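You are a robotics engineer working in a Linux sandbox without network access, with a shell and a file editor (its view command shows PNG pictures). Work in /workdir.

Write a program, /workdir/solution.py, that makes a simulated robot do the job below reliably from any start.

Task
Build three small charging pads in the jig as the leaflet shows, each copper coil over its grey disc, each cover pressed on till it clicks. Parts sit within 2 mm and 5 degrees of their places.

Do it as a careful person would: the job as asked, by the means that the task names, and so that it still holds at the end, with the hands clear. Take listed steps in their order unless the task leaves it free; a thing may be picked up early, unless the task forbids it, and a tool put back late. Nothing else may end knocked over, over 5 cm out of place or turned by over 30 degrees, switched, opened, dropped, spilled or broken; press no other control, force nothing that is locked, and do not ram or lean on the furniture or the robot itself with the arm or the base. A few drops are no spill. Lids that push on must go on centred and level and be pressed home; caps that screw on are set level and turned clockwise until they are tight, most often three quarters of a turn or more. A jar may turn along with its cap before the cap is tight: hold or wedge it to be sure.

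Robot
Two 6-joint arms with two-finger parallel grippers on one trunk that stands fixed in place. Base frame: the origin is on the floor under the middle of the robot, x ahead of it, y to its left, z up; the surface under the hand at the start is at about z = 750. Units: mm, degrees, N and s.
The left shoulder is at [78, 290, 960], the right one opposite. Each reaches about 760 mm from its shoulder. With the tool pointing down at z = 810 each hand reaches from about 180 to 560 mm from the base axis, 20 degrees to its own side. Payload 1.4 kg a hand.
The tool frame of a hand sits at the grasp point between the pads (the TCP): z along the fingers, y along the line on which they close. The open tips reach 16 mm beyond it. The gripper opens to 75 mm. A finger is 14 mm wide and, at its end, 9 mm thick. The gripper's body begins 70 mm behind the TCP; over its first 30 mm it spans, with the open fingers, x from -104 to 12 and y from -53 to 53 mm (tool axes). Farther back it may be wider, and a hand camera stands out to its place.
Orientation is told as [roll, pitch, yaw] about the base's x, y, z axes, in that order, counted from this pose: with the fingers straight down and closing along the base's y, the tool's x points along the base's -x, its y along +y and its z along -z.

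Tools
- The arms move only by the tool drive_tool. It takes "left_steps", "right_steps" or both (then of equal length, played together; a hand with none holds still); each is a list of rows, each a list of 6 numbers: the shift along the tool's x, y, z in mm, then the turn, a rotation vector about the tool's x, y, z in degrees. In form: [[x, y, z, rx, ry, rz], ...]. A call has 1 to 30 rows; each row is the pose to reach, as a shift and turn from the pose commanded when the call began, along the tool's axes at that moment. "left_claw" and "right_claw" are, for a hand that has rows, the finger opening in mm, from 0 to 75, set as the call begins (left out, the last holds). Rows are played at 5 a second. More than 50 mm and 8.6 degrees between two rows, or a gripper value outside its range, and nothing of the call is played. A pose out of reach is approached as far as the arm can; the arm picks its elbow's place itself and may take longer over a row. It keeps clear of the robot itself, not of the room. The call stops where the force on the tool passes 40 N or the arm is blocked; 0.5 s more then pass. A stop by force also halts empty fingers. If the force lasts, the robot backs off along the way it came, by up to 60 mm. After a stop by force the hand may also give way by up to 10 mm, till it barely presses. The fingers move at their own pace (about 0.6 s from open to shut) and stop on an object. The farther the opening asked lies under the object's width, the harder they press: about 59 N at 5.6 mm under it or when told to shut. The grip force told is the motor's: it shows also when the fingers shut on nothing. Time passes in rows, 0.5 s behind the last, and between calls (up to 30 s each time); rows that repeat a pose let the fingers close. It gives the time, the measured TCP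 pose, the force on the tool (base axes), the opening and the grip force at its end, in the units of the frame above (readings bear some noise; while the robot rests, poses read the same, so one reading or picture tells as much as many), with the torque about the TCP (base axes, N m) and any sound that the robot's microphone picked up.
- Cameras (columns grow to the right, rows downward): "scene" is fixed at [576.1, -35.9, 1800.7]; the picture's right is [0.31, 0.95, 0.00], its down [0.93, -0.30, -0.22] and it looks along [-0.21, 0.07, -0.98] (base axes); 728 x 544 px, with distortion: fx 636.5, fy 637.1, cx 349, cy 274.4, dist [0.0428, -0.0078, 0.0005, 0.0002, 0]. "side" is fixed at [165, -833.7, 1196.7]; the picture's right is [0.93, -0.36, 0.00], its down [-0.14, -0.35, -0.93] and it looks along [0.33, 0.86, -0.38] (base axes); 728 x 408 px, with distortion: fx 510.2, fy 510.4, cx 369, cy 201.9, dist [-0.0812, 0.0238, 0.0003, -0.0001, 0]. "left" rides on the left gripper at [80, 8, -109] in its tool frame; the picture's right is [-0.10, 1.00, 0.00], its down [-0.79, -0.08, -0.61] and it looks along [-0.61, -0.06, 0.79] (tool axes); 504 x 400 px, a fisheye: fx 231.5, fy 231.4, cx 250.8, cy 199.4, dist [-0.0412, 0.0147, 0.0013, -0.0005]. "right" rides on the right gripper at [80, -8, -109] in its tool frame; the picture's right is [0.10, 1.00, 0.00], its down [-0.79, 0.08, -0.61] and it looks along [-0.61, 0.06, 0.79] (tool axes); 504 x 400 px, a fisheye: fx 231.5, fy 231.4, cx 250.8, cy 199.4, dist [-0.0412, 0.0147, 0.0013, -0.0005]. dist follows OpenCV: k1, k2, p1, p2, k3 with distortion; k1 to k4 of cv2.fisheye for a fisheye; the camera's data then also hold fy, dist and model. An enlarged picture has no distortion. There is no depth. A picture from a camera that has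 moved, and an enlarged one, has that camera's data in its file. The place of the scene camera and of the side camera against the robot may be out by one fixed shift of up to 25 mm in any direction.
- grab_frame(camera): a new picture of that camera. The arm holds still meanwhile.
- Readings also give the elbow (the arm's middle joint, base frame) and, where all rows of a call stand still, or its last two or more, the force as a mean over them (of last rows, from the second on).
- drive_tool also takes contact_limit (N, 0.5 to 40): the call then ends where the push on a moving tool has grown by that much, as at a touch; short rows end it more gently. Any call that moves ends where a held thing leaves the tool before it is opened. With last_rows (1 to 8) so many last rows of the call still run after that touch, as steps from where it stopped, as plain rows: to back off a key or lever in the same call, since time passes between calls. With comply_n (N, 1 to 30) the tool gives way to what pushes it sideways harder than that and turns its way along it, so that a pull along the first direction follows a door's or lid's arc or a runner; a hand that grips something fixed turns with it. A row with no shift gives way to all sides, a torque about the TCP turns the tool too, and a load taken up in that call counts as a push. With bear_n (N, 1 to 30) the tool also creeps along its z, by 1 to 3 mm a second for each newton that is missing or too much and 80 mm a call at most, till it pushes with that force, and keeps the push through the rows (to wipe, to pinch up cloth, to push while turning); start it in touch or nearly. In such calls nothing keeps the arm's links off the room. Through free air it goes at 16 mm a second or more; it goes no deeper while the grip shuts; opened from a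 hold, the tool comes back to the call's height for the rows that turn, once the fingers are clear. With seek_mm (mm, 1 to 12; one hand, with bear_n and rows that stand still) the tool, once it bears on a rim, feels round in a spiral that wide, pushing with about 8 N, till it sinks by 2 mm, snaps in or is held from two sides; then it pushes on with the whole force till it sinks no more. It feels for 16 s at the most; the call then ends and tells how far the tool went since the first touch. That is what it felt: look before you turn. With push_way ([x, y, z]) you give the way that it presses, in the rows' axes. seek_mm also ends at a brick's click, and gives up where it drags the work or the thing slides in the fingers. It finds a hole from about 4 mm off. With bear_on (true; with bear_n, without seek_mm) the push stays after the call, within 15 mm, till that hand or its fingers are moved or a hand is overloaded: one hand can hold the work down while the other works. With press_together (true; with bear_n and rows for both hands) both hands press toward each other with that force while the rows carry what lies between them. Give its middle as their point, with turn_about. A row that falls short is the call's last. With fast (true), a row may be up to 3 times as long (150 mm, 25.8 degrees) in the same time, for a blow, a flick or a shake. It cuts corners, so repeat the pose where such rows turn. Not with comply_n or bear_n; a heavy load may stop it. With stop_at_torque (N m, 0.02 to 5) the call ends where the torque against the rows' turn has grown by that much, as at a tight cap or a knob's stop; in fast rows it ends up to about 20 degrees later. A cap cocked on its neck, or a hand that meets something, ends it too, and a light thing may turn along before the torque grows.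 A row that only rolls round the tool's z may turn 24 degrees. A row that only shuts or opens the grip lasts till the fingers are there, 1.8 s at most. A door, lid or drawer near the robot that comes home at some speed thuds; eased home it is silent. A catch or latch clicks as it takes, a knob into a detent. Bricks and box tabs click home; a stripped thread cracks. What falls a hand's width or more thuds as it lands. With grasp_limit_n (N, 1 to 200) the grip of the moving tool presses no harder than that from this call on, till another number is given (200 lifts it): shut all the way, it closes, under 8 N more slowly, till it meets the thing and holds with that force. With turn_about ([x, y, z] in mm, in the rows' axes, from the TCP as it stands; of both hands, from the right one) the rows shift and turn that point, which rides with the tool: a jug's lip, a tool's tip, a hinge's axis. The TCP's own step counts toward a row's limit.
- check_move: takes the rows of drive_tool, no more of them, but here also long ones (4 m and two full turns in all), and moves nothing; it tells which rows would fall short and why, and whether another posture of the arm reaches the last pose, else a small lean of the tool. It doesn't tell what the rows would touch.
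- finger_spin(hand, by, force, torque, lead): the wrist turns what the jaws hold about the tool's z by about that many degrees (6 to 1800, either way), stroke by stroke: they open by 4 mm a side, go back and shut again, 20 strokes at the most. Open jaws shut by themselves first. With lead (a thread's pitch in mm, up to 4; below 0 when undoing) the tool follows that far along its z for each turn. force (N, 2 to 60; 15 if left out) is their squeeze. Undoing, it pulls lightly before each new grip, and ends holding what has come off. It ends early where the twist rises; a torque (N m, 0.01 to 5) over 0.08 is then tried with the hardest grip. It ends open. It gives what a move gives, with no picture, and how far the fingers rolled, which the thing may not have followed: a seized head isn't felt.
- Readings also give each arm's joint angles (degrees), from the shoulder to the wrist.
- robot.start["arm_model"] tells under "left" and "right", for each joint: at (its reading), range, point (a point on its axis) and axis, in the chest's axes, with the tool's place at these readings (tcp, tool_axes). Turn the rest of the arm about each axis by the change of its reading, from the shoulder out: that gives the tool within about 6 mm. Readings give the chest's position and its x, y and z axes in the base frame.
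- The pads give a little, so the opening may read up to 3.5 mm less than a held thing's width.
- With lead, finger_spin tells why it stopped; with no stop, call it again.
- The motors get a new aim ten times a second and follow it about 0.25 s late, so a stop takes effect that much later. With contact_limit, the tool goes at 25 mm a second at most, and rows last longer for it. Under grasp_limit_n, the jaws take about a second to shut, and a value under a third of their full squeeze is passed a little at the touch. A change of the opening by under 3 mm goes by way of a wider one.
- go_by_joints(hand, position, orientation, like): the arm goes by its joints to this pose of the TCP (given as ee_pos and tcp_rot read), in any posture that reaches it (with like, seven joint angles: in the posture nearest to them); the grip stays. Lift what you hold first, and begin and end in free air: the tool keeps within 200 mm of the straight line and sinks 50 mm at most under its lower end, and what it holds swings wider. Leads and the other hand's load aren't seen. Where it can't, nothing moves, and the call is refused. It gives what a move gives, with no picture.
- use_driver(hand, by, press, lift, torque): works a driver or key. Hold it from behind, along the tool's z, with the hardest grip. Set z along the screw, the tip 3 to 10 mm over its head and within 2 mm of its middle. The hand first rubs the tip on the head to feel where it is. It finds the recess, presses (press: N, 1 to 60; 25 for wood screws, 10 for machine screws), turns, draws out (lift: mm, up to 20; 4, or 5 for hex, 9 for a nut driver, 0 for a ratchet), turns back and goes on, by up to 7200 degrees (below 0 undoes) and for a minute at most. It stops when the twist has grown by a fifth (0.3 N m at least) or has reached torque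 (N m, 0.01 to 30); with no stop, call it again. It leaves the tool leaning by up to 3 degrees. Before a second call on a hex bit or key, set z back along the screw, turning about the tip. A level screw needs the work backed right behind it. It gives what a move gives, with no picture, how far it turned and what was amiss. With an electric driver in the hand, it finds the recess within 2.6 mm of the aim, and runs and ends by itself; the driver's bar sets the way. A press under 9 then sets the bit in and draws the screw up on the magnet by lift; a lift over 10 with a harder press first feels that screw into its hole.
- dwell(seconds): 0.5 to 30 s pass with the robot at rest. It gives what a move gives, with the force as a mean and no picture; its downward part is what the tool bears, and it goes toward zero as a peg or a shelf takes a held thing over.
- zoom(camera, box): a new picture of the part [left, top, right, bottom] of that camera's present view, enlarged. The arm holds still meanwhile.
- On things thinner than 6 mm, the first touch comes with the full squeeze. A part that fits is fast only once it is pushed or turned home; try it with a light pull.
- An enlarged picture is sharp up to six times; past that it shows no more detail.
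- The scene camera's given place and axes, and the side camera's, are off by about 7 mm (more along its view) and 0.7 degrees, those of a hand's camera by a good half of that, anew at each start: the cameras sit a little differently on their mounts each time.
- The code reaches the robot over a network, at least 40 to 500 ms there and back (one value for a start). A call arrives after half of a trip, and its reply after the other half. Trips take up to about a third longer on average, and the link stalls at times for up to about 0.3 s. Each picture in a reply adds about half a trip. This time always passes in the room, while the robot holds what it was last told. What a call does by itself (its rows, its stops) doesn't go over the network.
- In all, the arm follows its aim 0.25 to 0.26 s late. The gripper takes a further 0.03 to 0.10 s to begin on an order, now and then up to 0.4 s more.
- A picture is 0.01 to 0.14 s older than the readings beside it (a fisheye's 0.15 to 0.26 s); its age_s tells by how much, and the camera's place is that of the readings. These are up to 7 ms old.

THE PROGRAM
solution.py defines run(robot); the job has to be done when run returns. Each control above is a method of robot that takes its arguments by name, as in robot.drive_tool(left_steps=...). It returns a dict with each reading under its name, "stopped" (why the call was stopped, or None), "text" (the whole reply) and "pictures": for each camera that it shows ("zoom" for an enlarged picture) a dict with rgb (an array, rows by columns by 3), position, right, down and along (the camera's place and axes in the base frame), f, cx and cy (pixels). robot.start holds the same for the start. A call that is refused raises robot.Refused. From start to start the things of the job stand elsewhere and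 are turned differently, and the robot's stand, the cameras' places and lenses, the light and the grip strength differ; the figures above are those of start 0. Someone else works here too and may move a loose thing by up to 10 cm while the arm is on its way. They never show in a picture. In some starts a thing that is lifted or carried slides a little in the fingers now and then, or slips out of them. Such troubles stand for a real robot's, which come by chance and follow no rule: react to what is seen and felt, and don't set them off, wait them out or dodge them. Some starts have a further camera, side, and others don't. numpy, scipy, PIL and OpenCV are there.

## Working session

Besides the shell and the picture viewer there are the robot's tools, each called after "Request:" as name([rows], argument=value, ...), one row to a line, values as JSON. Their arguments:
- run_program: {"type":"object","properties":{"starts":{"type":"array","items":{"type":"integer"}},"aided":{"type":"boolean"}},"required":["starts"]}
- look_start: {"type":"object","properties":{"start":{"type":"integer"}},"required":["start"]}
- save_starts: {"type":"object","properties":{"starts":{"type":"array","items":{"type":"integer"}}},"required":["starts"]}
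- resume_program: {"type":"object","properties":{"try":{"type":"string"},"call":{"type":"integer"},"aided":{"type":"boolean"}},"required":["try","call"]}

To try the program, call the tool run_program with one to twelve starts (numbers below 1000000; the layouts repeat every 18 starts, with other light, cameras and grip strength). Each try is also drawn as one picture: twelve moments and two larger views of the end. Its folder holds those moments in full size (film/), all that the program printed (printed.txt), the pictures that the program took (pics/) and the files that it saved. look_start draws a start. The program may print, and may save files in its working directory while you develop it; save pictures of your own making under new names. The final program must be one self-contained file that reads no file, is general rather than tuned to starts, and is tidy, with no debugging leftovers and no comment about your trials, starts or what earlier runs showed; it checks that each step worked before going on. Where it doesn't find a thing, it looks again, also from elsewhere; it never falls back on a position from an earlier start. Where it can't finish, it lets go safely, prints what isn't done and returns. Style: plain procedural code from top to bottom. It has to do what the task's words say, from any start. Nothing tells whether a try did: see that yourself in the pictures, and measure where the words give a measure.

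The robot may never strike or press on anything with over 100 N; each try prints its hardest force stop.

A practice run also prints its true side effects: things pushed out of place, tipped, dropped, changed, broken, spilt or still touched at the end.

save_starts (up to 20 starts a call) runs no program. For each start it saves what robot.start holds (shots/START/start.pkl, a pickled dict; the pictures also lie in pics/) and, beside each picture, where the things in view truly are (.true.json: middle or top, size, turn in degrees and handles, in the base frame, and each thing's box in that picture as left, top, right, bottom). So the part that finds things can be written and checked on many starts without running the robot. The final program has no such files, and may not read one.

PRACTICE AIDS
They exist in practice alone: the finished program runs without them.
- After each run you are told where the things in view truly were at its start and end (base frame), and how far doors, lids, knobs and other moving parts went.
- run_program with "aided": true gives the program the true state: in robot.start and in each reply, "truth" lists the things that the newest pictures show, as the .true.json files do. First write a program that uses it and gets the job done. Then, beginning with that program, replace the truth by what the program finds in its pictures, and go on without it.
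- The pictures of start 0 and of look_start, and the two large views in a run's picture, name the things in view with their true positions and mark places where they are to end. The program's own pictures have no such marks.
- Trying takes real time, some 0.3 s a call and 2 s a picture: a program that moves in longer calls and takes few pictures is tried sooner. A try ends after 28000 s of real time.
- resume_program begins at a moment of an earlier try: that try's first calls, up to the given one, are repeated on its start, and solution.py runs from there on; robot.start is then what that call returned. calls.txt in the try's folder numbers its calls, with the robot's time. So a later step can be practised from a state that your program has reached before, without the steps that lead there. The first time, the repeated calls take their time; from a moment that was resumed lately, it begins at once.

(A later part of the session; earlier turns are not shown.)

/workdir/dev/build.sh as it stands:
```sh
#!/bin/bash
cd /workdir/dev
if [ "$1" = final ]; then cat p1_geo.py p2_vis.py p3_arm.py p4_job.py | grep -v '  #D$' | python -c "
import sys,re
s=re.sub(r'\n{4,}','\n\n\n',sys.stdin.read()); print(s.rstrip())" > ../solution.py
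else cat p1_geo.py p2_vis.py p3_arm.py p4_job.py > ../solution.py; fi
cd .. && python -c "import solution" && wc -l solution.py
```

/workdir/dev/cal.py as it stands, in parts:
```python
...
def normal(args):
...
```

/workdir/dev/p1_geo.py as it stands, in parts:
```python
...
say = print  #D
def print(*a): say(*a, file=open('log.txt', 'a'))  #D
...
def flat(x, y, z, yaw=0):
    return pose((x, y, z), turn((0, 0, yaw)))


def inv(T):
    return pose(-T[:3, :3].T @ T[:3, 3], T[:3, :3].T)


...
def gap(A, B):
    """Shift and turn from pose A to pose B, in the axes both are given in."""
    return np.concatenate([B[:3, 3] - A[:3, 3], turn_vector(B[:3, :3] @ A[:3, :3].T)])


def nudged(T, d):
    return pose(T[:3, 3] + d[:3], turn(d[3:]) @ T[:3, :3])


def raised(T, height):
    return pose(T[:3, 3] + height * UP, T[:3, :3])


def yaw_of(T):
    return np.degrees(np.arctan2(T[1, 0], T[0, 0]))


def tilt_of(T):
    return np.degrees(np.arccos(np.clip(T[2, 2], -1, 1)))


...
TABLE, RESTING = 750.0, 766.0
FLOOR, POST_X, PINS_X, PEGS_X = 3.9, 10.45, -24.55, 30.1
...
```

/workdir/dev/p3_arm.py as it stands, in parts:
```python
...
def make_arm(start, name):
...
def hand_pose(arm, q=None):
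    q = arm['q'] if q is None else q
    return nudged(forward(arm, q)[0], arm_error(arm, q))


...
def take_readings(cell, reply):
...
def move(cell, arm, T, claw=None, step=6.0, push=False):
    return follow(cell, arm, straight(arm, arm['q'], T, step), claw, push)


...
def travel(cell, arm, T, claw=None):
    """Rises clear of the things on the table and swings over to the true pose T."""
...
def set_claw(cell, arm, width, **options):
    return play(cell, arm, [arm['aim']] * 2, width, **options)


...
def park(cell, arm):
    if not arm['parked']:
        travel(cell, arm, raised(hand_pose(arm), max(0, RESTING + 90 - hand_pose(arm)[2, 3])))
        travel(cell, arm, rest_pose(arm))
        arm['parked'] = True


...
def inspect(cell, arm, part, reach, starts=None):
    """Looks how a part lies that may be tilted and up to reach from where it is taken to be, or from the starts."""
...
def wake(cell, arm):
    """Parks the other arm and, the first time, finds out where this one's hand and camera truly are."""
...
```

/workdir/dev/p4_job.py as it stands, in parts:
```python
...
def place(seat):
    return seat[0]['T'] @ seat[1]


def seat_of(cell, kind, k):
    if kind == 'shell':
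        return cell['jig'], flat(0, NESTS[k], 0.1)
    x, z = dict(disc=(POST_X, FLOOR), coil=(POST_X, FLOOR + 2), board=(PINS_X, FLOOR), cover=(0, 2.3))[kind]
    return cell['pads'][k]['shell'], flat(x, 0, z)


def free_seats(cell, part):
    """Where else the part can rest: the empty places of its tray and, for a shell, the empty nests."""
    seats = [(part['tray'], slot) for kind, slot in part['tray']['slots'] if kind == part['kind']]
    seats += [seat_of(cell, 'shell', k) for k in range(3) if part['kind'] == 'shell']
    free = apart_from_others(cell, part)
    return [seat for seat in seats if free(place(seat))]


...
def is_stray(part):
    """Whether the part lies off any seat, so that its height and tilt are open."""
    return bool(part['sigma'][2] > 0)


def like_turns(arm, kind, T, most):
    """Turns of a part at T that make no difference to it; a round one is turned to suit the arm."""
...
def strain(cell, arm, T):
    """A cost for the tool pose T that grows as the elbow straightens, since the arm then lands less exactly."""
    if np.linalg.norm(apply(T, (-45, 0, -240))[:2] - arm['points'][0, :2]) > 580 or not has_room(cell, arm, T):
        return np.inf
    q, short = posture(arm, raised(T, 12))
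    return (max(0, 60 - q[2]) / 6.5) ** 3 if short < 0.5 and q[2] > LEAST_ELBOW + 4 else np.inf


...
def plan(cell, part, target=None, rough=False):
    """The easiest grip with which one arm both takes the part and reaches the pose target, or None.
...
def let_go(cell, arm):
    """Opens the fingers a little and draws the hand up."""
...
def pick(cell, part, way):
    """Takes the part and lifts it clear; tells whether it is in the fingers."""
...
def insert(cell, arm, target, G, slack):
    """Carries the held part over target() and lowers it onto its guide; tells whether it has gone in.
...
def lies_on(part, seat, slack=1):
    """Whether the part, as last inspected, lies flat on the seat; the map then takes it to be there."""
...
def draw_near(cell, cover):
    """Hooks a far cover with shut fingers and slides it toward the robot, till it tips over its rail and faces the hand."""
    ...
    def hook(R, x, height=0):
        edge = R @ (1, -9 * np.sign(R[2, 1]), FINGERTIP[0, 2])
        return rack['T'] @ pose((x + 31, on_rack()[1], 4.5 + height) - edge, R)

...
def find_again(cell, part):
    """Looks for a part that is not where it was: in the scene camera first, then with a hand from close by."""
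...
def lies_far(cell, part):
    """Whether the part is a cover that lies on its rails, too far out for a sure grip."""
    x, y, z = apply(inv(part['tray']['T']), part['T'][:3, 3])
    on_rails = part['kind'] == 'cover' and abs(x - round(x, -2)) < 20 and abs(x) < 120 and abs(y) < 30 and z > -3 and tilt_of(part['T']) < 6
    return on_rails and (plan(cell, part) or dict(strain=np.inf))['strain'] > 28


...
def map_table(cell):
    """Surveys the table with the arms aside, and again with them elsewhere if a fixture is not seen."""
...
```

Request:
run_program(starts=[3,14], aided=true)

```text
start 3: the program ran to its end; ended at 512 s after 250 calls; force stops 0; side effects: none; picture: runs/025_start3/film.png
truly, at the start (base frame, mm): bottom shell middle [383.0, 365.0, 771.0], turned 5.0 degrees; ferrite disc middle [587.0, 216.0, 767.0], turned -89.0 degrees; copper coil middle [591.0, -12.0, 767.0], turned -89.0 degrees; circuit board middle [512.0, 125.0, 768.0], turned -89.0 degrees; bottom shell middle [482.0, 374.0, 771.0], turned 5.0 degrees; ferrite disc middle [588.0, 140.0, 767.0], turned -89.0 degrees; copper coil middle [592.0, -88.0, 767.0], turned -89.0 degrees; circuit board middle [513.0, 25.0, 768.0], turned -89.0 degrees; bottom shell middle [582.0, 382.0, 771.0], turned 5.0 degrees; ferrite disc middle [590.0, 64.0, 767.0], turned -89.0 degrees; copper coil middle [593.0, -164.0, 767.0], turned -89.0 degrees; circuit board middle [515.0, -75.0, 768.0], turned -89.0 degrees; top cover middle [461.0, -283.0, 771.0], turned 3.0 degrees; top cover middle [561.0, -279.0, 771.0], turned 3.0 degrees; top cover middle [660.0, -274.0, 771.0], turned 3.0 degrees; shell board middle [482.0, 380.0, 758.0], turned -85.0 degrees
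truly, at the end (base frame, mm): bottom shell middle [383.0, 365.0, 771.0], turned 5.0 degrees; ferrite disc middle [587.0, 216.0, 767.0], turned -89.0 degrees; copper coil middle [591.0, -12.0, 767.0], turned -89.0 degrees; circuit board middle [512.0, 125.0, 768.0], turned -89.0 degrees; bottom shell middle [482.0, 374.0, 771.0], turned 5.0 degrees; ferrite disc middle [588.0, 140.0, 767.0], turned -89.0 degrees; copper coil middle [592.0, -88.0, 767.0], turned -89.0 degrees; circuit board middle [513.0, 25.0, 768.0], turned -89.0 degrees; bottom shell middle [582.0, 382.0, 771.0], turned 5.0 degrees; ferrite disc middle [590.0, 64.0, 767.0], turned -89.0 degrees; copper coil middle [593.0, -164.0, 767.0], turned -89.0 degrees; circuit board middle [515.0, -75.0, 768.0], turned -89.0 degrees; top cover middle [461.0, -283.0, 771.0], turned 3.0 degrees; top cover middle [406.0, 40.0, 765.0], turned -90.0 degrees; top cover middle [406.0, -60.0, 765.0], turned 90.0 degrees; post cap middle [375.0, 495.0, 757.0], turned -90.0 degrees
512.4

start 14: the program ran to its end; ended at 536 s after 316 calls; force stops 0; side effects: none; picture: runs/025_start14/film.png
truly, at the start (base frame, mm): bottom shell middle [343.0, 361.0, 771.0], turned -7.0 degrees; ferrite disc middle [526.0, 228.0, 767.0], turned -89.0 degrees; copper coil middle [530.0, 0.0, 767.0], turned -89.0 degrees; circuit board middle [451.0, 137.0, 768.0], turned -89.0 degrees; bottom shell middle [442.0, 349.0, 771.0], turned -7.0 degrees; ferrite disc middle [528.0, 152.0, 767.0], turned -89.0 degrees; copper coil middle [532.0, -76.0, 767.0], turned -89.0 degrees; circuit board middle [453.0, 37.0, 768.0], turned -89.0 degrees; bottom shell middle [542.0, 337.0, 771.0], turned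 -7.0 degrees; ferrite disc middle [529.0, 76.0, 767.0], turned -89.0 degrees; copper coil middle [533.0, -152.0, 767.0], turned -89.0 degrees; circuit board middle [454.0, -63.0, 768.0], turned -89.0 degrees; top cover middle [428.0, -263.0, 771.0], turned 0.0 degrees; top cover middle [528.0, -263.0, 771.0], turned 0.0 degrees; top cover middle [628.0, -264.0, 771.0], turned 0.0 degrees; post cap middle [325.0, 495.0, 757.0], turned -90.0 degrees
truly, at the end (base frame, mm): bottom shell middle [343.0, 361.0, 771.0], turned -7.0 degrees; ferrite disc middle [526.0, 228.0, 767.0], turned -89.0 degrees; copper coil middle [530.0, 0.0, 767.0], turned -89.0 degrees; circuit board middle [451.0, 137.0, 768.0], turned -89.0 degrees; bottom shell middle [442.0, 349.0, 771.0], turned -7.0 degrees; ferrite disc middle [528.0, 152.0, 767.0], turned -89.0 degrees; copper coil middle [532.0, -76.0, 767.0], turned -89.0 degrees; circuit board middle [453.0, 37.0, 768.0], turned -89.0 degrees; bottom shell middle [542.0, 337.0, 771.0], turned -7.0 degrees; ferrite disc middle [529.0, 76.0, 767.0], turned -89.0 degrees; copper coil middle [533.0, -152.0, 767.0], turned -89.0 degrees; circuit board middle [454.0, -63.0, 768.0], turned -89.0 degrees; top cover middle [428.0, -263.0, 771.0], turned 0.0 degrees; top cover middle [356.0, 40.0, 765.0], turned 90.0 degrees; top cover middle [356.0, -60.0, 765.0], turned 90.0 degrees; post cap middle [325.0, 495.0, 757.0], turned -90.0 degrees
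536.0
```

```bash
cd /workdir; for s in 3 14; do echo ---- $s; grep -m1 -A44 "== slide" runs/025_start$s/log.txt | grep -v "^   move\|^survey\|^mount\|truth form\|jump miss"  | sed -E 's/ +/ /g; s/\[ /[/g; s/ \]/]/g; s/(\.[0-9])[0-9]+/\1/g' | cut -c1-110 | head -40; grep "^==\|grip vs" runs/025_start$s/log.txt | cut -c1-120; done
```

```text
---- 3
== slide [671.3 -266.4 766.] [-35. -0. 90.] 36.2 335.0
 look 56 r 0.7 0.7 off [-1.8 2.3 -0.5 0.4 0.4 0.3] pe:0.8/35 co:0.5/23 co:0.7/79 co:0.7/212
 look 57 r 0.7 0.7 off [0.1 0.7 -0.7 0.1 -0.1 0.0] co:0.7/127 co:0.7/413
 servo [0.7 0.5 -16.1 -0.1 -0.1 -0.1]
 look 58 r 0.6 0.7 off [0.1 -0.0 0.4 0.0 -0.2 -0.1] co:0.7/105 co:0.6/348
 servo [0.2 1.4 0.9 0.1 0.1 -0.1]
 pulled [-0.6 -0.8 -0.0 -0.1 0.0 -0.0] [-0.7 -0.4 0.2]
 pulled [1.0 -4.6 -4.8 -0.8 0.0 -0.1] [1.7 -0.1 0.]
 pulled [-0.4 -3.1 -5.3 -0.9 -0.0 0.0] [4.4 0.5 0.]
 true top cover [653, -274, 771] yaw 3.0 tilt 0
 look 59 r 0.6 0.6 off [-0.6 -0.3 0.0 -0.4 0.1 -0.1] pe:0.7/52 co:0.6/27 co:0.6/175
 inspect [0.7 0.7 0.7 0.4 0.4 0.4 0.4 0.2] [16.5 0.7 0.1 -0.3 0.1 0.3]
 slid [663.6 -265.8 766.1] [92.8 0.4 0.1] 92.8 0.4
NOTE plan {}
== slide [663.6 -265.8 766.1] [-35. -0. 90.] 35.0 378.8
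 look 61 r 0.7 0.7 off [0.0 -0.2 -0.1 0.1 -0.0 -0.0] pe:0.8/35 co:0.5/24 co:0.8/80 co:0.7/212
 look 62 r 0.7 0.7 off [0.0 -1.2 -0.4 -0.1 0.0 -0.1] co:0.8/121 co:0.7/402
 servo [-0.0 0.6 -13.2 0.4 0.2 0.0]
 look 63 r 0.6 0.7 off [0. -0.1 -0.1 0.0 -0.0 -0.0] co:0.7/100 co:0.6/368
 servo [-0.0 1.8 0.3 -0.9 0.2 -0.0]
 pulled [-0.1 -0.0 0.7 -0.0 -0.0 0.1] [2.1 0.2 -0.8]
 pulled [-0.0 -1.4 -3.3 -0.3 0.0 0.0] [-3.4 -0.1 -0.4]
 pulled [-0.2 -3.0 -4.7 -1.0 -0.0 0.1] [2.9 1. 1.3]
 true top cover [647, -275, 771] yaw 3.0 tilt 0
 look 64 r 0.6 0.6 off [-0.1 0.8 0.1 0.1 0.0 0.1] pe:0.8/57 co:0.5/36 co:0.6/174
 inspect [0.7 0.7 0.7 0.4 0.4 0.4 0.4 0.4] [10.8 0.7 -0.2 -0.0 0.2 -0.1]
 slid [657.6 -265.9 765.8] [86.9 0.6 -0.1] 92.6 0.5
== cover [ 571.16 -270.79  766.  ] to [416.39  48.54] right (5, 0, 1.5) 12 63.0
  grip vs plan [ 0.94 -0.08  0.31  0.52  0.5   0.49] width 55.7 tips -1.63
== cover [416.69  48.33 759.68] to [416.39  48.54] left (0, 0, 1.5) 5 131.3
  grip vs plan [-0.71  0.03  0.57 -0.09  0.01 -0.43] width 55.5 tips -2.03
== cover [416.91  48.12 759.6 ] to [416.39  48.54] left (0, 0, 1.5) 5 219.2
  grip vs plan [ 0.25  0.04  0.07 -0.24 -0.35  0.35] width 55.3 tips -1.42
== cover [416.63  48.52 759.55] to [416.39  48.54] left (0, 0, 1.5) 5 280.5
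  grip vs plan [-0.25  0.01 -0.69  0.06 -0.77 -0.29] width 55.5 tips -0.71
== slide [ 671.32 -266.47  766.  ] [-35.  -0.  90.] 36.27859166436788 335.0
== slide [ 663.6  -265.88  766.13] [-35.  -0.  90.] 35.097788711316845 378.8
== slide [ 657.62 -265.9   765.88] [-35.  -0.  90.] 35.0 407.8
== cover [ 647.54 -266.67  763.4 ] to [416.51 -51.46] right (0, 0, 4.4) 21 436.3
  grip vs plan [-0.29 -0.42 -0.99  3.25 -0.24 -0.08] width 55.3 tips -1.84
---- 14
== slide [622.3 -265.7 766.] [25. -0. -90.] 25.0 329.3
 look 65 r 0.7 0.7 off [-2.8 3.1 0.9 0.4 -0.0 0.0] co:0.8/78 co:0.7/186
 look 66 r 0.7 0.7 off [0.8 1.2 -0.1 -0.2 0.0 0.1] co:0.7/124 co:0.7/376
 servo [-0.5 -0.4 -13.9 -0.4 -0.3 -0.2]
 look 67 r 0.7 0.7 off [-1.0 -0.1 -1.0 -0.2 0.1 -0.1] co:0.7/109 co:0.6/358
 servo [0.4 -2.4 2.6 -0.0 -0.4 0.4]
 look 68 r 0.7 0.7 off [-0.0 0.7 0.1 0.0 -0.0 0.] co:0.8/111 co:0.7/362
 servo [-1.1 0.5 0.7 0.8 0.8 -0.1]
 pulled [0.9 0.4 3.4 -0.1 -0.1 -0.0] [10.4 -0.6 -1.2]
 pulled [0.0 1.7 -1.5 0.3 0.0 0.1] [1.3 1.2 0.1]
 pulled [-0.2 2.9 -3.3 0.7 0.0 0.1] [0.5 -0.2 -0.6]
 true top cover [609, -263, 770] yaw 0.0 tilt 20
 look 69 r 0.6 0.6 off [-0.8 -2.1 1.5 1.3 -0.2 0.2] co:0.7/162
 inspect [0.7 0.5 0.5 0.5] [6.0 0.3 0.7 1.3 -20.2 -0.0]
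 slid [604.2 -263.9 766.7] [82.1 0.7 0.7] 90.0 20.3
NOTE plan {'cost': np.float64(20.5), 'lean': (0, 0, 4.4), 'strain': 0.0}
== cover [604.2 -263.9 766.7] to [349.5 -61.4] right (0, 0, 4.4) 21 372.3
 look 71 r 0.6 0.6 off [-0.1 2.0 -1.3 -1.6 -0.1 -0.0] pe:0.7/71 co:0.4/129 co:0.7/103 co:0.8/177
 look 72 r 0.7 0.7 off [0.6 0.8 0.1 0.5 0.3 0.1] pe:0.8/45 co:0.3/70 co:0.8/171 co:0.7/545
 servo [-1.7 -0.7 3.1 -0.0 0.1 -0.3]
 servo [-1.7 -0.7 -12.8 -0.0 0.1 -0.3]
 look 73 r 0.7 0.7 off [-0.1 0.0 0.4 0.2 -0. 0.0] pe:0.8/40 co:0.4/43 co:0.8/147 co:0.7/557
 servo [0.4 1.1 -2.6 0.0 -0.5 -0.1]
 look 74 r 0.7 0.7 off [-0.1 -0.9 0.0 0.0 0.0 -0.1] pe:0.8/40 co:0.4/44 co:0.8/145 co:0.7/558
 servo [0.4 -0.3 -0.6 -0.0 -0.4 0.1]
 closed 55.3
 true top cover [608, -263, 793] yaw 0.0 tilt 20
 look 75 r 0.6 0.6 off [0.2 1.3 -0.6 -0.2 0.1 0.0] pe:0.8/46 co:0.4/73 co:0.7/124 he:0.6/559
 grip vs plan [0.5 0.0 0.2 -0.2 0.2 -0.1] width 55.3 tips -4.5
== cover [ 523.38 -266.64  766.  ] to [349.39  38.57] right (0, 0, 1.5) 5 57.0
  grip vs plan [ 1.33  0.04 -0.47 -0.4   1.05  0.24] width 55.4 tips -0.75
== cover [349.61  38.57 759.71] to [349.39  38.57] left (0, 0, 1.5) 4 120.0
  grip vs plan [-0.03 -0.01 -0.71  0.13 -0.16  0.22] width 55.3 tips -0.71
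== cover [349.92  38.47 759.71] to [349.39  38.57] left (0, 0, 1.5) 4 191.5
  grip vs plan [ 0.29  0.01 -0.05  0.14 -0.76 -0.39] width 55.4 tips -1.30
== cover [349.48  38.64 759.72] to [349.39  38.57] left (0, 0, 1.5) 4 266.1
  grip vs plan [-0.17  0.   -0.35  0.11 -1.31 -0.18] width 55.4 tips -0.97
== slide [ 622.34 -265.72  766.  ] [ 25.  -0. -90.] 25.05526192383509 329.3
== cover [ 604.24 -263.95  766.76] to [349.5  -61.43] right (0, 0, 4.4) 21 372.3
  grip vs plan [ 0.54  0.01  0.28 -0.26  0.24 -0.13] width 55.3 tips -4.53
== cover [349.61 -61.39 759.39] to [349.5  -61.43] right (0, 0, 1.5) 4 427.6
  grip vs plan [ 1.53 -0.02 -0.28  0.27 -0.3  -0.33] width 55.5 tips -1.05
== cover [349.68 -61.22 759.35] to [349.5  -61.43] right (0, 0, 1.5) 4 477.4
  grip vs plan [ 0.85 -0.01 -0.62  0.12 -0.19 -0.22] width 55.3 tips -0.80
```

```bash
cd /workdir; grep -h -B1 "pulled" runs/025_start3/log.txt runs/025_start14/log.txt runs/024_start1/log.txt | sed -E 's/ +/ /g; s/\[ /[/g; s/ \]/]/g' | cut -c1-150; grep -A40 "== cover \[ 647" runs/025_start3/log.txt | grep -v "^   move"| sed -E 's/ +/ /g; s/\[ /[/g; s/ \]/]/g; s/(\.[0-9])[0-9]+/\1/g' | cut -c1-110 | head -16
```

```text
 move 366.2s dq [0.05 -3.21 6.34 -3.28 0.01 0.21] miss [-0.07 0.1 -0.1 -0.15 -0.02 -0.08] [0.83 -0.63 -0.01]
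 pulled [-0.66 -0.83 -0.01 -0.16 0.02 -0.01] [-0.7 -0.4 0.2]
 move 369.2s dq [0.18 -3.11 6.16 -2.85 0.05 0.18] miss [0.06 0.11 -0.91 -0. 0.01 -0.15] [4.45 1.11 4.75]
 pulled [1.02 -4.6 -4.86 -0.8 0.03 -0.18] [1.7 -0.1 0.]
 move 372.6s dq [0.05 -2.83 6.38 -2.7 0.01 0.25] miss [-0.05 -0.4 0.08 -0.63 0.03 -0.03] [2.99 -0.3 5.13]
 pulled [-0.42 -3.16 -5.31 -0.96 -0.03 0.05] [4.4 0.5 0.]
--
 move 395.8s dq [-0.01 -1.33 1.99 0.24 -0.21 0.23] miss [0.01 0.12 -0.05 -0.09 0.08 0.19] [0.07 -0.13 -0.75]
 pulled [-0.15 -0.06 0.74 -0.03 -0.04 0.19] [2.1 0.2 -0.8]
 move 398.6s dq [0.06 -2.41 4.66 -2.23 -0.13 -0.11] miss [0.01 -0.18 -0.26 0.13 0.08 0.] [1.44 0.03 3.29]
 pulled [-0.02 -1.49 -3.35 -0.32 0.04 0.04] [-3.4 -0.1 -0.4]
 move 401.6s dq [0.07 -1.95 4.54 -2.27 -0.11 0.08] miss [-0.04 -0.39 0.24 -0.88 0.02 0.07] [2.86 -0.12 4.56]
 pulled [-0.26 -3.05 -4.74 -1.03 -0.09 0.11] [2.9 1. 1.3]
--
 move 424.6s dq [-0.02 -0.64 0.67 0.58 -0.01 0.35] miss [-0.04 0.22 -0.09 0.13 -0.07 -0.04] [-0.63 -0.24 -2.12]
 pulled [-0.21 0.69 2.17 0.27 -0.02 -0.04] [5.2 1.5 -1.1]
 move 427.1s dq [0.09 -1.95 3.57 -1.89 0.05 0.09] miss [0.06 -0.03 -0.07 0.07 0.06 0.03] [0.17 0.46 0.62]
 pulled [0.45 -0.19 -0.63 -0.03 0.02 0.] [4.8 0.6 -0.4]
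 move 429.7s dq [-0. -1.61 3.37 -1.73 -0.07 0.02] miss [-0.05 0.26 -0.33 0.03 -0.04 -0.01] [0.9 -0.34 -0.73]
 pulled [-0.36 -0.89 0.75 -0.03 -0.03 0.02] [-4.1 0.3 -0.6]
--
 move 360.5s dq [0.19 -2.71 4.57 -1.04 0.92 -0.07] miss [-0.07 0.57 -0.36 -0.06 0.06 -0.13] [0.48 -0.95 -3.46]
 pulled [0.9 0.4 3.44 -0.14 -0.11 -0.02] [10.4 -0.6 -1.2]
 move 363.3s dq [0.09 -3.5 6.06 -2.71 -0.1 0.14] miss [-0. -0.03 -0.15 -0.16 -0.01 0.14] [1.59 -0.05 1.63]
 pulled [0.03 1.71 -1.59 0.35 0.06 0.13] [1.3 1.2 0.1]
 move 366.5s dq [0.02 -2.67 5.37 -2.36 -0.03 -0.13] miss [0.04 -0.24 -0.01 -0.49 0.04 0.2] [2.66 0.23 3.42]
 pulled [-0.22 2.93 -3.32 0.74 0.03 0.16] [0.5 -0.2 -0.6]
--
 move 49.9s dq [-0.16 -1.9 3.44 -0.7 -0.34 0.28] miss [0.08 0.33 -0.34 -1.01 0.15 -0.19] [4.89 0.74 0.36]
 pulled [-0.02 -5.17 -0.49 -1.01 0.28 -0.2] [6.6 0.4 -1.1]
 move 53.0s dq [-0.16 -3. 5.58 -1.53 -0.23 0.12] miss [0.04 -0.04 -0.34 -0.63 -0.16 -0.01] [4.46 1.18 3.12]
 pulled [0.56 -4.83 -3.27 -1.02 -0.07 -0.1] [7.9 0.9 0.2]
 move 56.1s dq [-0.13 -2.42 5.15 -1.69 0.07 -0.07] miss [0.02 -0.15 0.18 -0.77 0.03 -0.29] [2.69 0.3 1.6]
 pulled [-0.12 -2.87 -1.71 -0.73 0.19 -0.28] [1.2 -0.8 -0.1]
== cover [647.5 -266.6 763.4] to [416.5 -51.4] right (0, 0, 4.4) 21 436.3
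 look 71 r 0.6 0.6 off [-1.6 -2.6 -1.0 0.2 0.5 -0.0] pe:0.7/86 co:0.4/171 co:0.7/114 co:0.5/19 co:0.8/161
 look 72 r 0.7 0.6 off [0.1 0.7 0.0 -0.3 -0.0 -0.0] pe:0.7/78 co:0.4/130 co:0.7/166 co:0.7/552
 servo [1.4 0.3 2.0 0.6 -0.4 0.2]
 servo [1.4 0.3 -13.9 0.6 -0.4 0.2]
 look 73 r 0.6 0.6 off [0.0 -0.2 0.1 0.1 0.0 0.0] pe:0.7/75 co:0.3/120 co:0.7/154 co:0.7/562
 servo [-0.2 -0.9 0.0 0.1 0.1 0.0]
 closed 55.3
 true top cover [634, -276, 796] yaw 2.0 tilt 14
 NOTE grip changed [0.3 -0.4 -1.0 3.0 -0.0 0.0] 0.6 1.0
 look 74 r 0.6 0.6 off [0.3 -1.5 0.3 -0.0 -0.0 -0.1] pe:0.7/88 co:0.4/159 co:0.8/136 he:0.6/564
 grip vs plan [-0.2 -0.4 -0.9 3.2 -0.2 -0.0] width 55.3 tips -1.8
 true top cover [405, -60, 818] yaw 90.0 tilt 0
 look 75 r 0.5 0.5 off [0.0 0.2 -1.1 -0.1 -0.2 0.1] pe:0.6/49 co:0.4/65 co:0.4/60 bo:0.3/72 bo:0.6/325 ji:0.5/
 true top cover [404, -61, 783] yaw 90.0 tilt 0
 look 76 r 0.5 0.5 off [0.2 -0.0 -0.4 0.0 -0.0 0.1] pe:0.8/94 bo:0.4/96 bo:0.6/348 ji:0.5/646 co:0.8/20 co:0.7
```

```bash
cd /workdir/dev; sed -i 's/on_rack()\[1\], 4.5 + height/on_rack()[1], 3.2 + height/' p4_job.py; ./build.sh
```

```text
1648 solution.py
```

Request:
run_program(starts=[39,37,50,40,43,49], aided=true)

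```text
start 39: the program ran to its end; ended at 1627 s after 783 calls; force stops 0; side effects: none; picture: runs/026_start39/film.png
truly, at the start (base frame, mm): bottom shell middle [383.0, 365.0, 771.0], turned 5.0 degrees; ferrite disc middle [587.0, 217.0, 767.0], turned -89.0 degrees; copper coil middle [591.0, -11.0, 767.0], turned -89.0 degrees; circuit board middle [511.0, 125.0, 768.0], turned -89.0 degrees; bottom shell middle [482.0, 374.0, 771.0], turned 5.0 degrees; ferrite disc middle [588.0, 141.0, 767.0], turned -89.0 degrees; copper coil middle [592.0, -87.0, 767.0], turned -89.0 degrees; circuit board middle [513.0, 25.0, 768.0], turned -89.0 degrees; bottom shell middle [582.0, 383.0, 771.0], turned 5.0 degrees; ferrite disc middle [590.0, 65.0, 767.0], turned -89.0 degrees; copper coil middle [593.0, -163.0, 767.0], turned -89.0 degrees; circuit board middle [515.0, -75.0, 768.0], turned -89.0 degrees; top cover middle [461.0, -283.0, 771.0], turned 3.0 degrees; top cover middle [561.0, -278.0, 771.0], turned 3.0 degrees; top cover middle [661.0, -274.0, 771.0], turned 3.0 degrees; post cap middle [375.0, 495.0, 757.0], turned -90.0 degrees
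truly, at the end (base frame, mm): bottom shell middle [400.0, -60.0, 773.0], turned -90.0 degrees; ferrite disc middle [416.0, 140.0, 773.0], turned -79.0 degrees; copper coil middle [416.0, -60.0, 775.0], turned -123.0 degrees; circuit board middle [382.0, 40.0, 774.0], turned -90.0 degrees; bottom shell middle [400.0, 140.0, 773.0], turned -90.0 degrees; ferrite disc middle [417.0, 40.0, 773.0], turned -76.0 degrees; copper coil middle [417.0, 40.0, 775.0], turned -125.0 degrees; circuit board middle [381.0, 140.0, 774.0], turned -90.0 degrees; bottom shell middle [400.0, 40.0, 773.0], turned -90.0 degrees; ferrite disc middle [416.0, -59.0, 773.0], turned -63.0 degrees; copper coil middle [416.0, 140.0, 775.0], turned -70.0 degrees; circuit board middle [381.0, -60.0, 774.0], turned -90.0 degrees; top cover middle [406.0, 140.0, 776.0], turned -90.0 degrees; top cover middle [406.0, 40.0, 776.0], turned -90.0 degrees; top cover middle [406.0, -60.0, 776.0], turned -90.0 degrees; post cap middle [375.0, 495.0, 757.0], turned -90.0 degrees
[5, 5, 5] 3 1627.0

start 37: the program ran to its end; ended at 1642 s after 879 calls; force stops 0; side effects: none; picture: runs/026_start37/film.png
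truly, at the start (base frame, mm): bottom shell middle [389.0, 327.0, 771.0], turned -6.0 degrees; ferrite disc middle [588.0, 194.0, 767.0], turned -90.0 degrees; copper coil middle [586.0, -34.0, 767.0], turned -90.0 degrees; circuit board middle [510.0, 105.0, 768.0], turned -90.0 degrees; bottom shell middle [488.0, 317.0, 771.0], turned -6.0 degrees; ferrite disc middle [587.0, 118.0, 767.0], turned -90.0 degrees; copper coil middle [585.0, -110.0, 767.0], turned -90.0 degrees; circuit board middle [509.0, 5.0, 768.0], turned -90.0 degrees; bottom shell middle [588.0, 307.0, 771.0], turned -6.0 degrees; ferrite disc middle [586.0, 42.0, 767.0], turned -90.0 degrees; copper coil middle [585.0, -186.0, 767.0], turned -90.0 degrees; circuit board middle [508.0, -95.0, 768.0], turned -90.0 degrees; top cover middle [411.0, -331.0, 771.0], turned 8.0 degrees; top cover middle [510.0, -316.0, 771.0], turned 8.0 degrees; top cover middle [609.0, -302.0, 771.0], turned 8.0 degrees; shell board middle [489.0, 323.0, 758.0], turned -96.0 degrees
truly, at the end (base frame, mm): bottom shell middle [400.0, -110.0, 773.0], turned -90.0 degrees; ferrite disc middle [417.0, -110.0, 773.0], turned -112.0 degrees; copper coil middle [417.0, -110.0, 775.0], turned -124.0 degrees; circuit board middle [381.0, 90.0, 774.0], turned -90.0 degrees; bottom shell middle [400.0, -10.0, 773.0], turned -90.0 degrees; ferrite disc middle [416.0, 91.0, 773.0], turned -74.0 degrees; copper coil middle [417.0, 90.0, 775.0], turned -82.0 degrees; circuit board middle [381.0, -10.0, 774.0], turned -91.0 degrees; bottom shell middle [400.0, 90.0, 773.0], turned -90.0 degrees; ferrite disc middle [416.0, -10.0, 773.0], turned -58.0 degrees; copper coil middle [416.0, -10.0, 775.0], turned -102.0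 degrees; circuit board middle [382.0, -110.0, 774.0], turned -91.0 degrees; top cover middle [406.0, 90.0, 776.0], turned 90.0 degrees; top cover middle [406.0, -10.0, 776.0], turned -91.0 degrees; top cover middle [406.0, -110.0, 776.0], turned 90.0 degrees; post cap middle [375.0, 445.0, 757.0], turned -90.0 degrees
[5, 5, 5] 3 1642.0

start 50: the program ran to its end; ended at 1540 s after 712 calls; force stops 0; side effects: none; picture: runs/026_start50/film.png
truly, at the start (base frame, mm): bottom shell middle [343.0, 361.0, 771.0], turned -7.0 degrees; ferrite disc middle [526.0, 228.0, 767.0], turned -89.0 degrees; copper coil middle [530.0, 0.0, 767.0], turned -89.0 degrees; circuit board middle [451.0, 137.0, 768.0], turned -89.0 degrees; bottom shell middle [442.0, 349.0, 771.0], turned -7.0 degrees; ferrite disc middle [528.0, 152.0, 767.0], turned -89.0 degrees; copper coil middle [532.0, -76.0, 767.0], turned -89.0 degrees; circuit board middle [453.0, 37.0, 768.0], turned -89.0 degrees; bottom shell middle [542.0, 337.0, 771.0], turned -7.0 degrees; ferrite disc middle [529.0, 76.0, 767.0], turned -89.0 degrees; copper coil middle [533.0, -152.0, 767.0], turned -89.0 degrees; circuit board middle [454.0, -63.0, 768.0], turned -89.0 degrees; top cover middle [428.0, -263.0, 771.0], turned 0.0 degrees; top cover middle [528.0, -263.0, 771.0], turned 0.0 degrees; top cover middle [628.0, -264.0, 771.0], turned 0.0 degrees; shell board middle [443.0, 356.0, 758.0], turned -97.0 degrees
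truly, at the end (base frame, mm): bottom shell middle [350.0, -60.0, 773.0], turned -90.0 degrees; ferrite disc middle [366.0, 140.0, 773.0], turned -81.0 degrees; copper coil middle [366.0, 140.0, 775.0], turned -92.0 degrees; circuit board middle [331.0, 140.0, 774.0], turned -90.0 degrees; bottom shell middle [350.0, 140.0, 773.0], turned -90.0 degrees; ferrite disc middle [366.0, 40.0, 773.0], turned -78.0 degrees; copper coil middle [367.0, -60.0, 775.0], turned -114.0 degrees; circuit board middle [332.0, 40.0, 774.0], turned -90.0 degrees; bottom shell middle [350.0, 40.0, 773.0], turned -90.0 degrees; ferrite disc middle [367.0, -60.0, 773.0], turned -56.0 degrees; copper coil middle [366.0, 40.0, 775.0], turned -99.0 degrees; circuit board middle [332.0, -60.0, 774.0], turned -90.0 degrees; top cover middle [356.0, 140.0, 776.0], turned -90.0 degrees; top cover middle [356.0, 40.0, 776.0], turned 89.0 degrees; top cover middle [356.0, -60.0, 776.0], turned -90.0 degrees; post cap middle [325.0, 495.0, 757.0], turned -90.0 degrees
[5, 5, 5] 3 1539.6

start 40: the program ran to its end; ended at 1210 s after 623 calls; force stops 0; side effects: none; picture: runs/026_start40/film.png
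truly, at the start (base frame, mm): bottom shell middle [299.0, 305.0, 771.0], turned -3.0 degrees; ferrite disc middle [493.0, 192.0, 767.0], turned -89.0 degrees; copper coil middle [495.0, -36.0, 767.0], turned -89.0 degrees; circuit board middle [417.0, 101.0, 768.0], turned -89.0 degrees; bottom shell middle [399.0, 300.0, 771.0], turned -3.0 degrees; ferrite disc middle [494.0, 116.0, 767.0], turned -89.0 degrees; copper coil middle [496.0, -112.0, 767.0], turned -89.0 degrees; circuit board middle [418.0, 1.0, 768.0], turned -89.0 degrees; bottom shell middle [499.0, 295.0, 771.0], turned -3.0 degrees; ferrite disc middle [494.0, 40.0, 767.0], turned -89.0 degrees; copper coil middle [497.0, -188.0, 767.0], turned -89.0 degrees; circuit board middle [419.0, -99.0, 768.0], turned -89.0 degrees; top cover middle [264.0, -307.0, 771.0], turned -1.0 degrees; top cover middle [364.0, -308.0, 771.0], turned -1.0 degrees; top cover middle [464.0, -309.0, 771.0], turned -1.0 degrees; shell board middle [399.0, 307.0, 758.0], turned -93.0 degrees
truly, at the end (base frame, mm): bottom shell middle [300.0, -110.0, 773.0], turned -90.0 degrees; ferrite disc middle [316.0, 90.0, 773.0], turned -73.0 degrees; copper coil middle [317.0, -110.0, 775.0], turned -125.0 degrees; circuit board middle [281.0, 91.0, 774.0], turned -91.0 degrees; bottom shell middle [300.0, 90.0, 773.0], turned -90.0 degrees; ferrite disc middle [316.0, -10.0, 773.0], turned -64.0 degrees; copper coil middle [316.0, -10.0, 775.0], turned -110.0 degrees; circuit board middle [281.0, -10.0, 774.0], turned -90.0 degrees; bottom shell middle [300.0, -10.0, 773.0], turned -90.0 degrees; ferrite disc middle [317.0, -109.0, 773.0], turned -57.0 degrees; copper coil middle [316.0, 90.0, 775.0], turned -102.0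 degrees; circuit board middle [282.0, -109.0, 774.0], turned -90.0 degrees; top cover middle [306.0, 90.0, 776.0], turned -90.0 degrees; top cover middle [306.0, -10.0, 776.0], turned -90.0 degrees; top cover middle [306.0, -110.0, 776.0], turned -90.0 degrees; post cap middle [275.0, 445.0, 757.0], turned -90.0 degrees
[5, 5, 5] 3 1210.2

start 43: the program ran to its end; ended at 1329 s after 720 calls; force stops 0; side effects: none; picture: runs/026_start43/film.png
truly, at the start (base frame, mm): bottom shell middle [422.0, 323.0, 771.0], turned 0.0 degrees; ferrite disc middle [588.0, 176.0, 767.0], turned -89.0 degrees; copper coil middle [591.0, -52.0, 767.0], turned -89.0 degrees; circuit board middle [512.0, 85.0, 768.0], turned -89.0 degrees; bottom shell middle [522.0, 323.0, 771.0], turned 0.0 degrees; ferrite disc middle [589.0, 100.0, 767.0], turned -89.0 degrees; copper coil middle [593.0, -128.0, 767.0], turned -89.0 degrees; circuit board middle [514.0, -15.0, 768.0], turned -89.0 degrees; bottom shell middle [622.0, 324.0, 771.0], turned 0.0 degrees; ferrite disc middle [590.0, 24.0, 767.0], turned -89.0 degrees; copper coil middle [594.0, -204.0, 767.0], turned -89.0 degrees; circuit board middle [515.0, -115.0, 768.0], turned -89.0 degrees; top cover middle [370.0, -310.0, 771.0], turned 0.0 degrees; top cover middle [470.0, -309.0, 771.0], turned 0.0 degrees; top cover middle [570.0, -308.0, 771.0], turned 0.0 degrees; post cap middle [375.0, 445.0, 757.0], turned -90.0 degrees
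truly, at the end (base frame, mm): bottom shell middle [400.0, -110.0, 773.0], turned -90.0 degrees; ferrite disc middle [416.0, 91.0, 773.0], turned -78.0 degrees; copper coil middle [416.0, -110.0, 775.0], turned -124.0 degrees; circuit board middle [381.0, 91.0, 774.0], turned -90.0 degrees; bottom shell middle [400.0, 90.0, 773.0], turned -90.0 degrees; ferrite disc middle [416.0, -110.0, 773.0], turned -69.0 degrees; copper coil middle [416.0, 91.0, 775.0], turned -105.0 degrees; circuit board middle [382.0, -9.0, 774.0], turned -90.0 degrees; bottom shell middle [400.0, -10.0, 773.0], turned -90.0 degrees; ferrite disc middle [417.0, -10.0, 773.0], turned -57.0 degrees; copper coil middle [417.0, -10.0, 775.0], turned -100.0 degrees; circuit board middle [381.0, -110.0, 774.0], turned -90.0 degrees; top cover middle [406.0, 90.0, 776.0], turned 90.0 degrees; top cover middle [406.0, -10.0, 776.0], turned -90.0 degrees; top cover middle [406.0, -110.0, 776.0], turned -90.0 degrees; post cap middle [375.0, 445.0, 757.0], turned -90.0 degrees
[5, 5, 5] 3 1329.3

start 49: the program ran to its end; ended at 1305 s after 754 calls; force stops 0; side effects: none; picture: runs/026_start49/film.png
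truly, at the start (base frame, mm): bottom shell middle [440.0, 278.0, 771.0], turned -10.0 degrees; ferrite disc middle [590.0, 130.0, 767.0], turned -90.0 degrees; copper coil middle [590.0, -98.0, 767.0], turned -90.0 degrees; circuit board middle [513.0, 40.0, 768.0], turned -90.0 degrees; bottom shell middle [539.0, 260.0, 771.0], turned -10.0 degrees; ferrite disc middle [590.0, 54.0, 767.0], turned -90.0 degrees; copper coil middle [590.0, -174.0, 767.0], turned -90.0 degrees; circuit board middle [513.0, -60.0, 768.0], turned -90.0 degrees; bottom shell middle [637.0, 241.0, 771.0], turned -10.0 degrees; ferrite disc middle [590.0, -22.0, 767.0], turned -90.0 degrees; copper coil middle [590.0, -250.0, 767.0], turned -90.0 degrees; circuit board middle [513.0, -160.0, 768.0], turned -90.0 degrees; top cover middle [386.0, -384.0, 771.0], turned 1.0 degrees; top cover middle [486.0, -382.0, 771.0], turned 1.0 degrees; top cover middle [586.0, -381.0, 771.0], turned 1.0 degrees; post cap middle [375.0, 395.0, 757.0], turned -90.0 degrees
truly, at the end (base frame, mm): bottom shell middle [400.0, -60.0, 773.0], turned -90.0 degrees; ferrite disc middle [417.0, -160.0, 773.0], turned -109.0 degrees; copper coil middle [417.0, -159.0, 775.0], turned -98.0 degrees; circuit board middle [382.0, 40.0, 774.0], turned -90.0 degrees; bottom shell middle [400.0, -160.0, 773.0], turned -90.0 degrees; ferrite disc middle [416.0, 41.0, 773.0], turned -61.0 degrees; copper coil middle [417.0, -59.0, 775.0], turned -103.0 degrees; circuit board middle [382.0, -60.0, 774.0], turned -89.0 degrees; bottom shell middle [400.0, 40.0, 773.0], turned -90.0 degrees; ferrite disc middle [417.0, -59.0, 773.0], turned -124.0 degrees; copper coil middle [417.0, 40.0, 775.0], turned -101.0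 degrees; circuit board middle [382.0, -159.0, 774.0], turned -90.0 degrees; top cover middle [406.0, 40.0, 776.0], turned -90.0 degrees; top cover middle [406.0, -60.0, 776.0], turned -90.0 degrees; top cover middle [406.0, -160.0, 776.0], turned 90.0 degrees; arm collar middle [375.0, 515.0, 765.0], turned -90.0 degrees
[5, 5, 5] 3 1304.5
```

```bash
cd /workdir; cp solution.py dev/sol_026.txt; for s in 39 37 50 40 43 49; do echo "--- $s"; grep "^==\|NOTE\|FAIL\|STOPPED\|REACH\|pressed" runs/026_start$s/log.txt | sed -E 's/ +/ /g; s/\[ /[/g; s/ \]/]/g; s/\.[0-9]+//g' | awk '/^==/{printf "%s%s@%s ", substr($2,1,2), ($2=="slide"?"":substr($8,1,1)), $NF; next} /swaying/{printf "~"; next} {printf "{%s} ", substr($0,1,55)}'; echo; done
```

```text
--- 39
sh-@77 sh1@152 ~sh3@217 sh4@279 di4@354 di1@426 di-@494 { NOTE grip changed [-1 0 2 0 -0 -0] 0 0} di-@603 co1@654 co4@750 {NOTE slipped coil 23 779 [576 -85 796]} {STOPPED stopped in row 6 (right hand): the held thing l} {NOTE lost coil [579 -84 766.]} {NOTE found [579 -81 765] yaw 22 tilt 1} co4@824 co-@913 bo1@989 bo-@1079 bo4@1167 co1@1252 ~~~~~~co4@1347 sl@1418 sl@1463 co-@1506 { pressed 12 [1 -0 13]} 
--- 37
sh-@72 sh8@164 sh1@236 sh3@284 sh1@332 di1@385 di-@442 di8@505 di8@571 co1@620 { NOTE grip changed [-2 -0 1 -0 -0 0] 0 1} {NOTE slipped coil 22 653 [539 -12 825]} {STOPPED stopped in row 8 (right hand): the held thing l} {NOTE lost coil [544 -11 766.]} {NOTE found [564 -30 761] yaw -2 tilt 19} co1@690 {NOTE farther than planned} co1@698 { NOTE grip changed [2 0 0 -0 0 0] 0 1} co1@809 co8@898 co-@973 bo8@1044 { NOTE grip changed [-0 -0 -0 -0 -3 0] 0 0} bo-@1144 { NOTE grip changed [-2 0 -1 -0 -0 0] 0 1} bo1@1223 co1@1304 { pressed 12 [-6 3 13]} co8@1411 sl@1485 sl@1522 co-@1551 
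--- 50
sh4@76 sh1@143 sh-@204 di-@271 { NOTE grip changed [-3 -0 1 0 -0 -0] 0 1} di4@353 di1@417 co1@499 co-@612 co4@685 bo4@778 bo-@878 bo1@986 co1@1074 ~~~~{ pressed 12 [0 -0 14]} co4@1232 { pressed 12 [-3 3 13]} sl@1348 sl@1400 co-@1429 { pressed 12 [-2. -0 13]} 
--- 40
sh-@61 sh-@156 sh7@219 di-@283 di-@367 di7@442 co-@501 co-@564 co-@632 co7@690 ~bo-@759 bo7@843 bo-@905 co-@985 co-@1058 co7@1123 
--- 43
{REACH left hand out of reach, approached as far as the } sh-@62 ~~sh-@84 sh-@150 sh9@220 sh3@292 sh-@337 di-@403 {NOTE slipped disc 29 430 [575 101 792]} {STOPPED stopped in row 6 (left hand): the held thing le} {NOTE lost disc [578 100 766.]} {NOTE found [580 101 765] yaw -21 tilt 0} di-@457 di9@515 di-@593 co9@671 co-@737 co-@792 bo-@854 bo-@931 bo9@1005 co-@1071 { pressed 12 [1 1 13]} co9@1169 co-@1246 
--- 49
sh2@68 sh-@126 sh-@192 sh2@264 sh2@315 { NOTE grip changed [-0 0 5 -0 -0 0] 0 0} di-@378 { NOTE grip changed [0 -0 0 -0 3 0] 0 0} di2@515 di-@571 { NOTE grip changed [-1 0 2 -0 4 0] 0 0} { NOTE grip changed [-0 -0 -0 -0 -4 0] 0 0} { NOTE grip changed [1 0 -1 0 -3 -0] 0 0} co-@670 co-@732 co2@788 bo2@858 bo-@939 bo-@1006 co2@1062 co-@1133 sl@1195 co-@1231 
```

View /workdir/runs/026_start39/film.png

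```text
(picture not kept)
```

```bash
cd /workdir/dev; cat > x4.py <<'EOF'



def regain(cell, part, target):
    for attempt in range(6):
        if part.get('lost') and not find_again(cell, part):
            print('NOTE not found')
            return None
        if is_stray(part):
            any(lies_on(part, other, 3 if other[0] is part['tray'] else 1) for other in free_seats(cell, part))
        if lies_far(cell, part):
            draw_near(cell, part)
            continue
        way = plan(cell, part, target)
        if not way or way['cost'] > 33:
            ways = [w for w in [way] + [plan(cell, part, place(s), rough=s[0] is part['tray']) for s in free_seats(cell, part) if part['kind'] in ('shell', 'cover')] if w]
            way = min(ways, key=lambda w: w['cost'], default=None)
        if not way:
            print('NOTE no plan')
            return None
        print('==', part['kind'], part['T'][:3, 3], 'tilt %.0f yaw %.0f' % (tilt_of(part['T']), yaw_of(part['T'])), way['arm']['name'], way['lean'], '%.0f' % way['cost'], cell['time'])
        wake(cell, way['arm'])
        if pick(cell, part, way):
            say(part['kind'], 'regained at attempt', attempt)
            return way
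        if not part.get('lost'):
            inspect(cell, way['arm'], part, 10)


def run(robot):
    cell = dict(robot=robot, arms=[make_arm(robot.start, name) for name in ('left', 'right')], pads=[{}, {}, {}], snaps=0, loud=True, cap=1e9, shift=1e3)
    take_readings(cell, robot.start)
    map_table(cell)
    for arm in cell['arms'][::-1]:
        wake(cell, arm)
    rng = np.random.default_rng(int(abs(cell['jig']['T'][0, 3]) * 1000))
    for kind, i, count in TESTS:
        part = sorted([b for b in cell['bodies'] if b['kind'] == kind and b['stocked']], key=lambda b: b['T'][0, 3] * (kind in ('shell', 'cover')))[i]
        origin = part['T']
        slot = min(free_seats(cell, part), key=lambda s: np.linalg.norm((place(s) - origin)[:2, 3]))
        k = int(np.argmin([abs(place(seat_of(cell, 'shell', k))[1, 3] - origin[1, 3]) for k in range(3)]))
        target = place(seat_of(cell, 'shell', k)) @ flat(dict(board=PINS_X, disc=POST_X, coil=POST_X).get(kind, 0), 0, 3)
        way = regain(cell, part, target)
        for n in range(count):
            if not way:
                break
            arm = way['arm']
            f = rng.uniform(0, 0.75) * (rng.random() < 0.8)
            A = origin @ min(like_turns(arm, kind, origin, [35]), key=lambda S: abs(gap(origin @ S, target)[5]))
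            T = nudged(A, gap(A, target) * f + np.r_[rng.normal(0, 4, 2), 0, 0, 0, 0])
            T[2, 3] = RESTING + rng.uniform(25, 55)
            travel(cell, arm, raised(T, 15) @ inv(arm['grip']))
            move(cell, arm, T @ inv(arm['grip']))
            if arm['holds']:
                part.update(T=hand_pose(arm) @ arm['grip'], lost=True)
                arm['holds'] = None
                set_claw(cell, arm, arm['width'] + 8)
                print('NOTE test drop', kind, part['T'][:3, 3])
            way = regain(cell, part, target)
            if not way:
                say(kind, 'FAILED', cell['time'])
                print('FAIL', kind)
        if way:
            arm = way['arm']
            T = min([place(slot) @ S for S in like_turns(arm, kind, place(slot), [35])], key=lambda T: strain(cell, arm, T @ way['G']))
            insert(cell, arm, lambda: T, way['G'], 3)
            if arm['holds']:
                let_go(cell, arm)
                inspect(cell, arm, part, 10)
    for arm in cell['arms']:
        park(cell, arm)
    say(cell['time'])


TESTS = [('board', 0, 2), ('board', 0, 2), ('board', 0, 2), ('cover', 1, 3), ('shell', 1, 3)]
EOF
cat p1_geo.py p2_vis.py p3_arm.py p4_job.py x4.py > ../solution.py; cd ..; python -c "import solution"
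```

```text
(no output)
```

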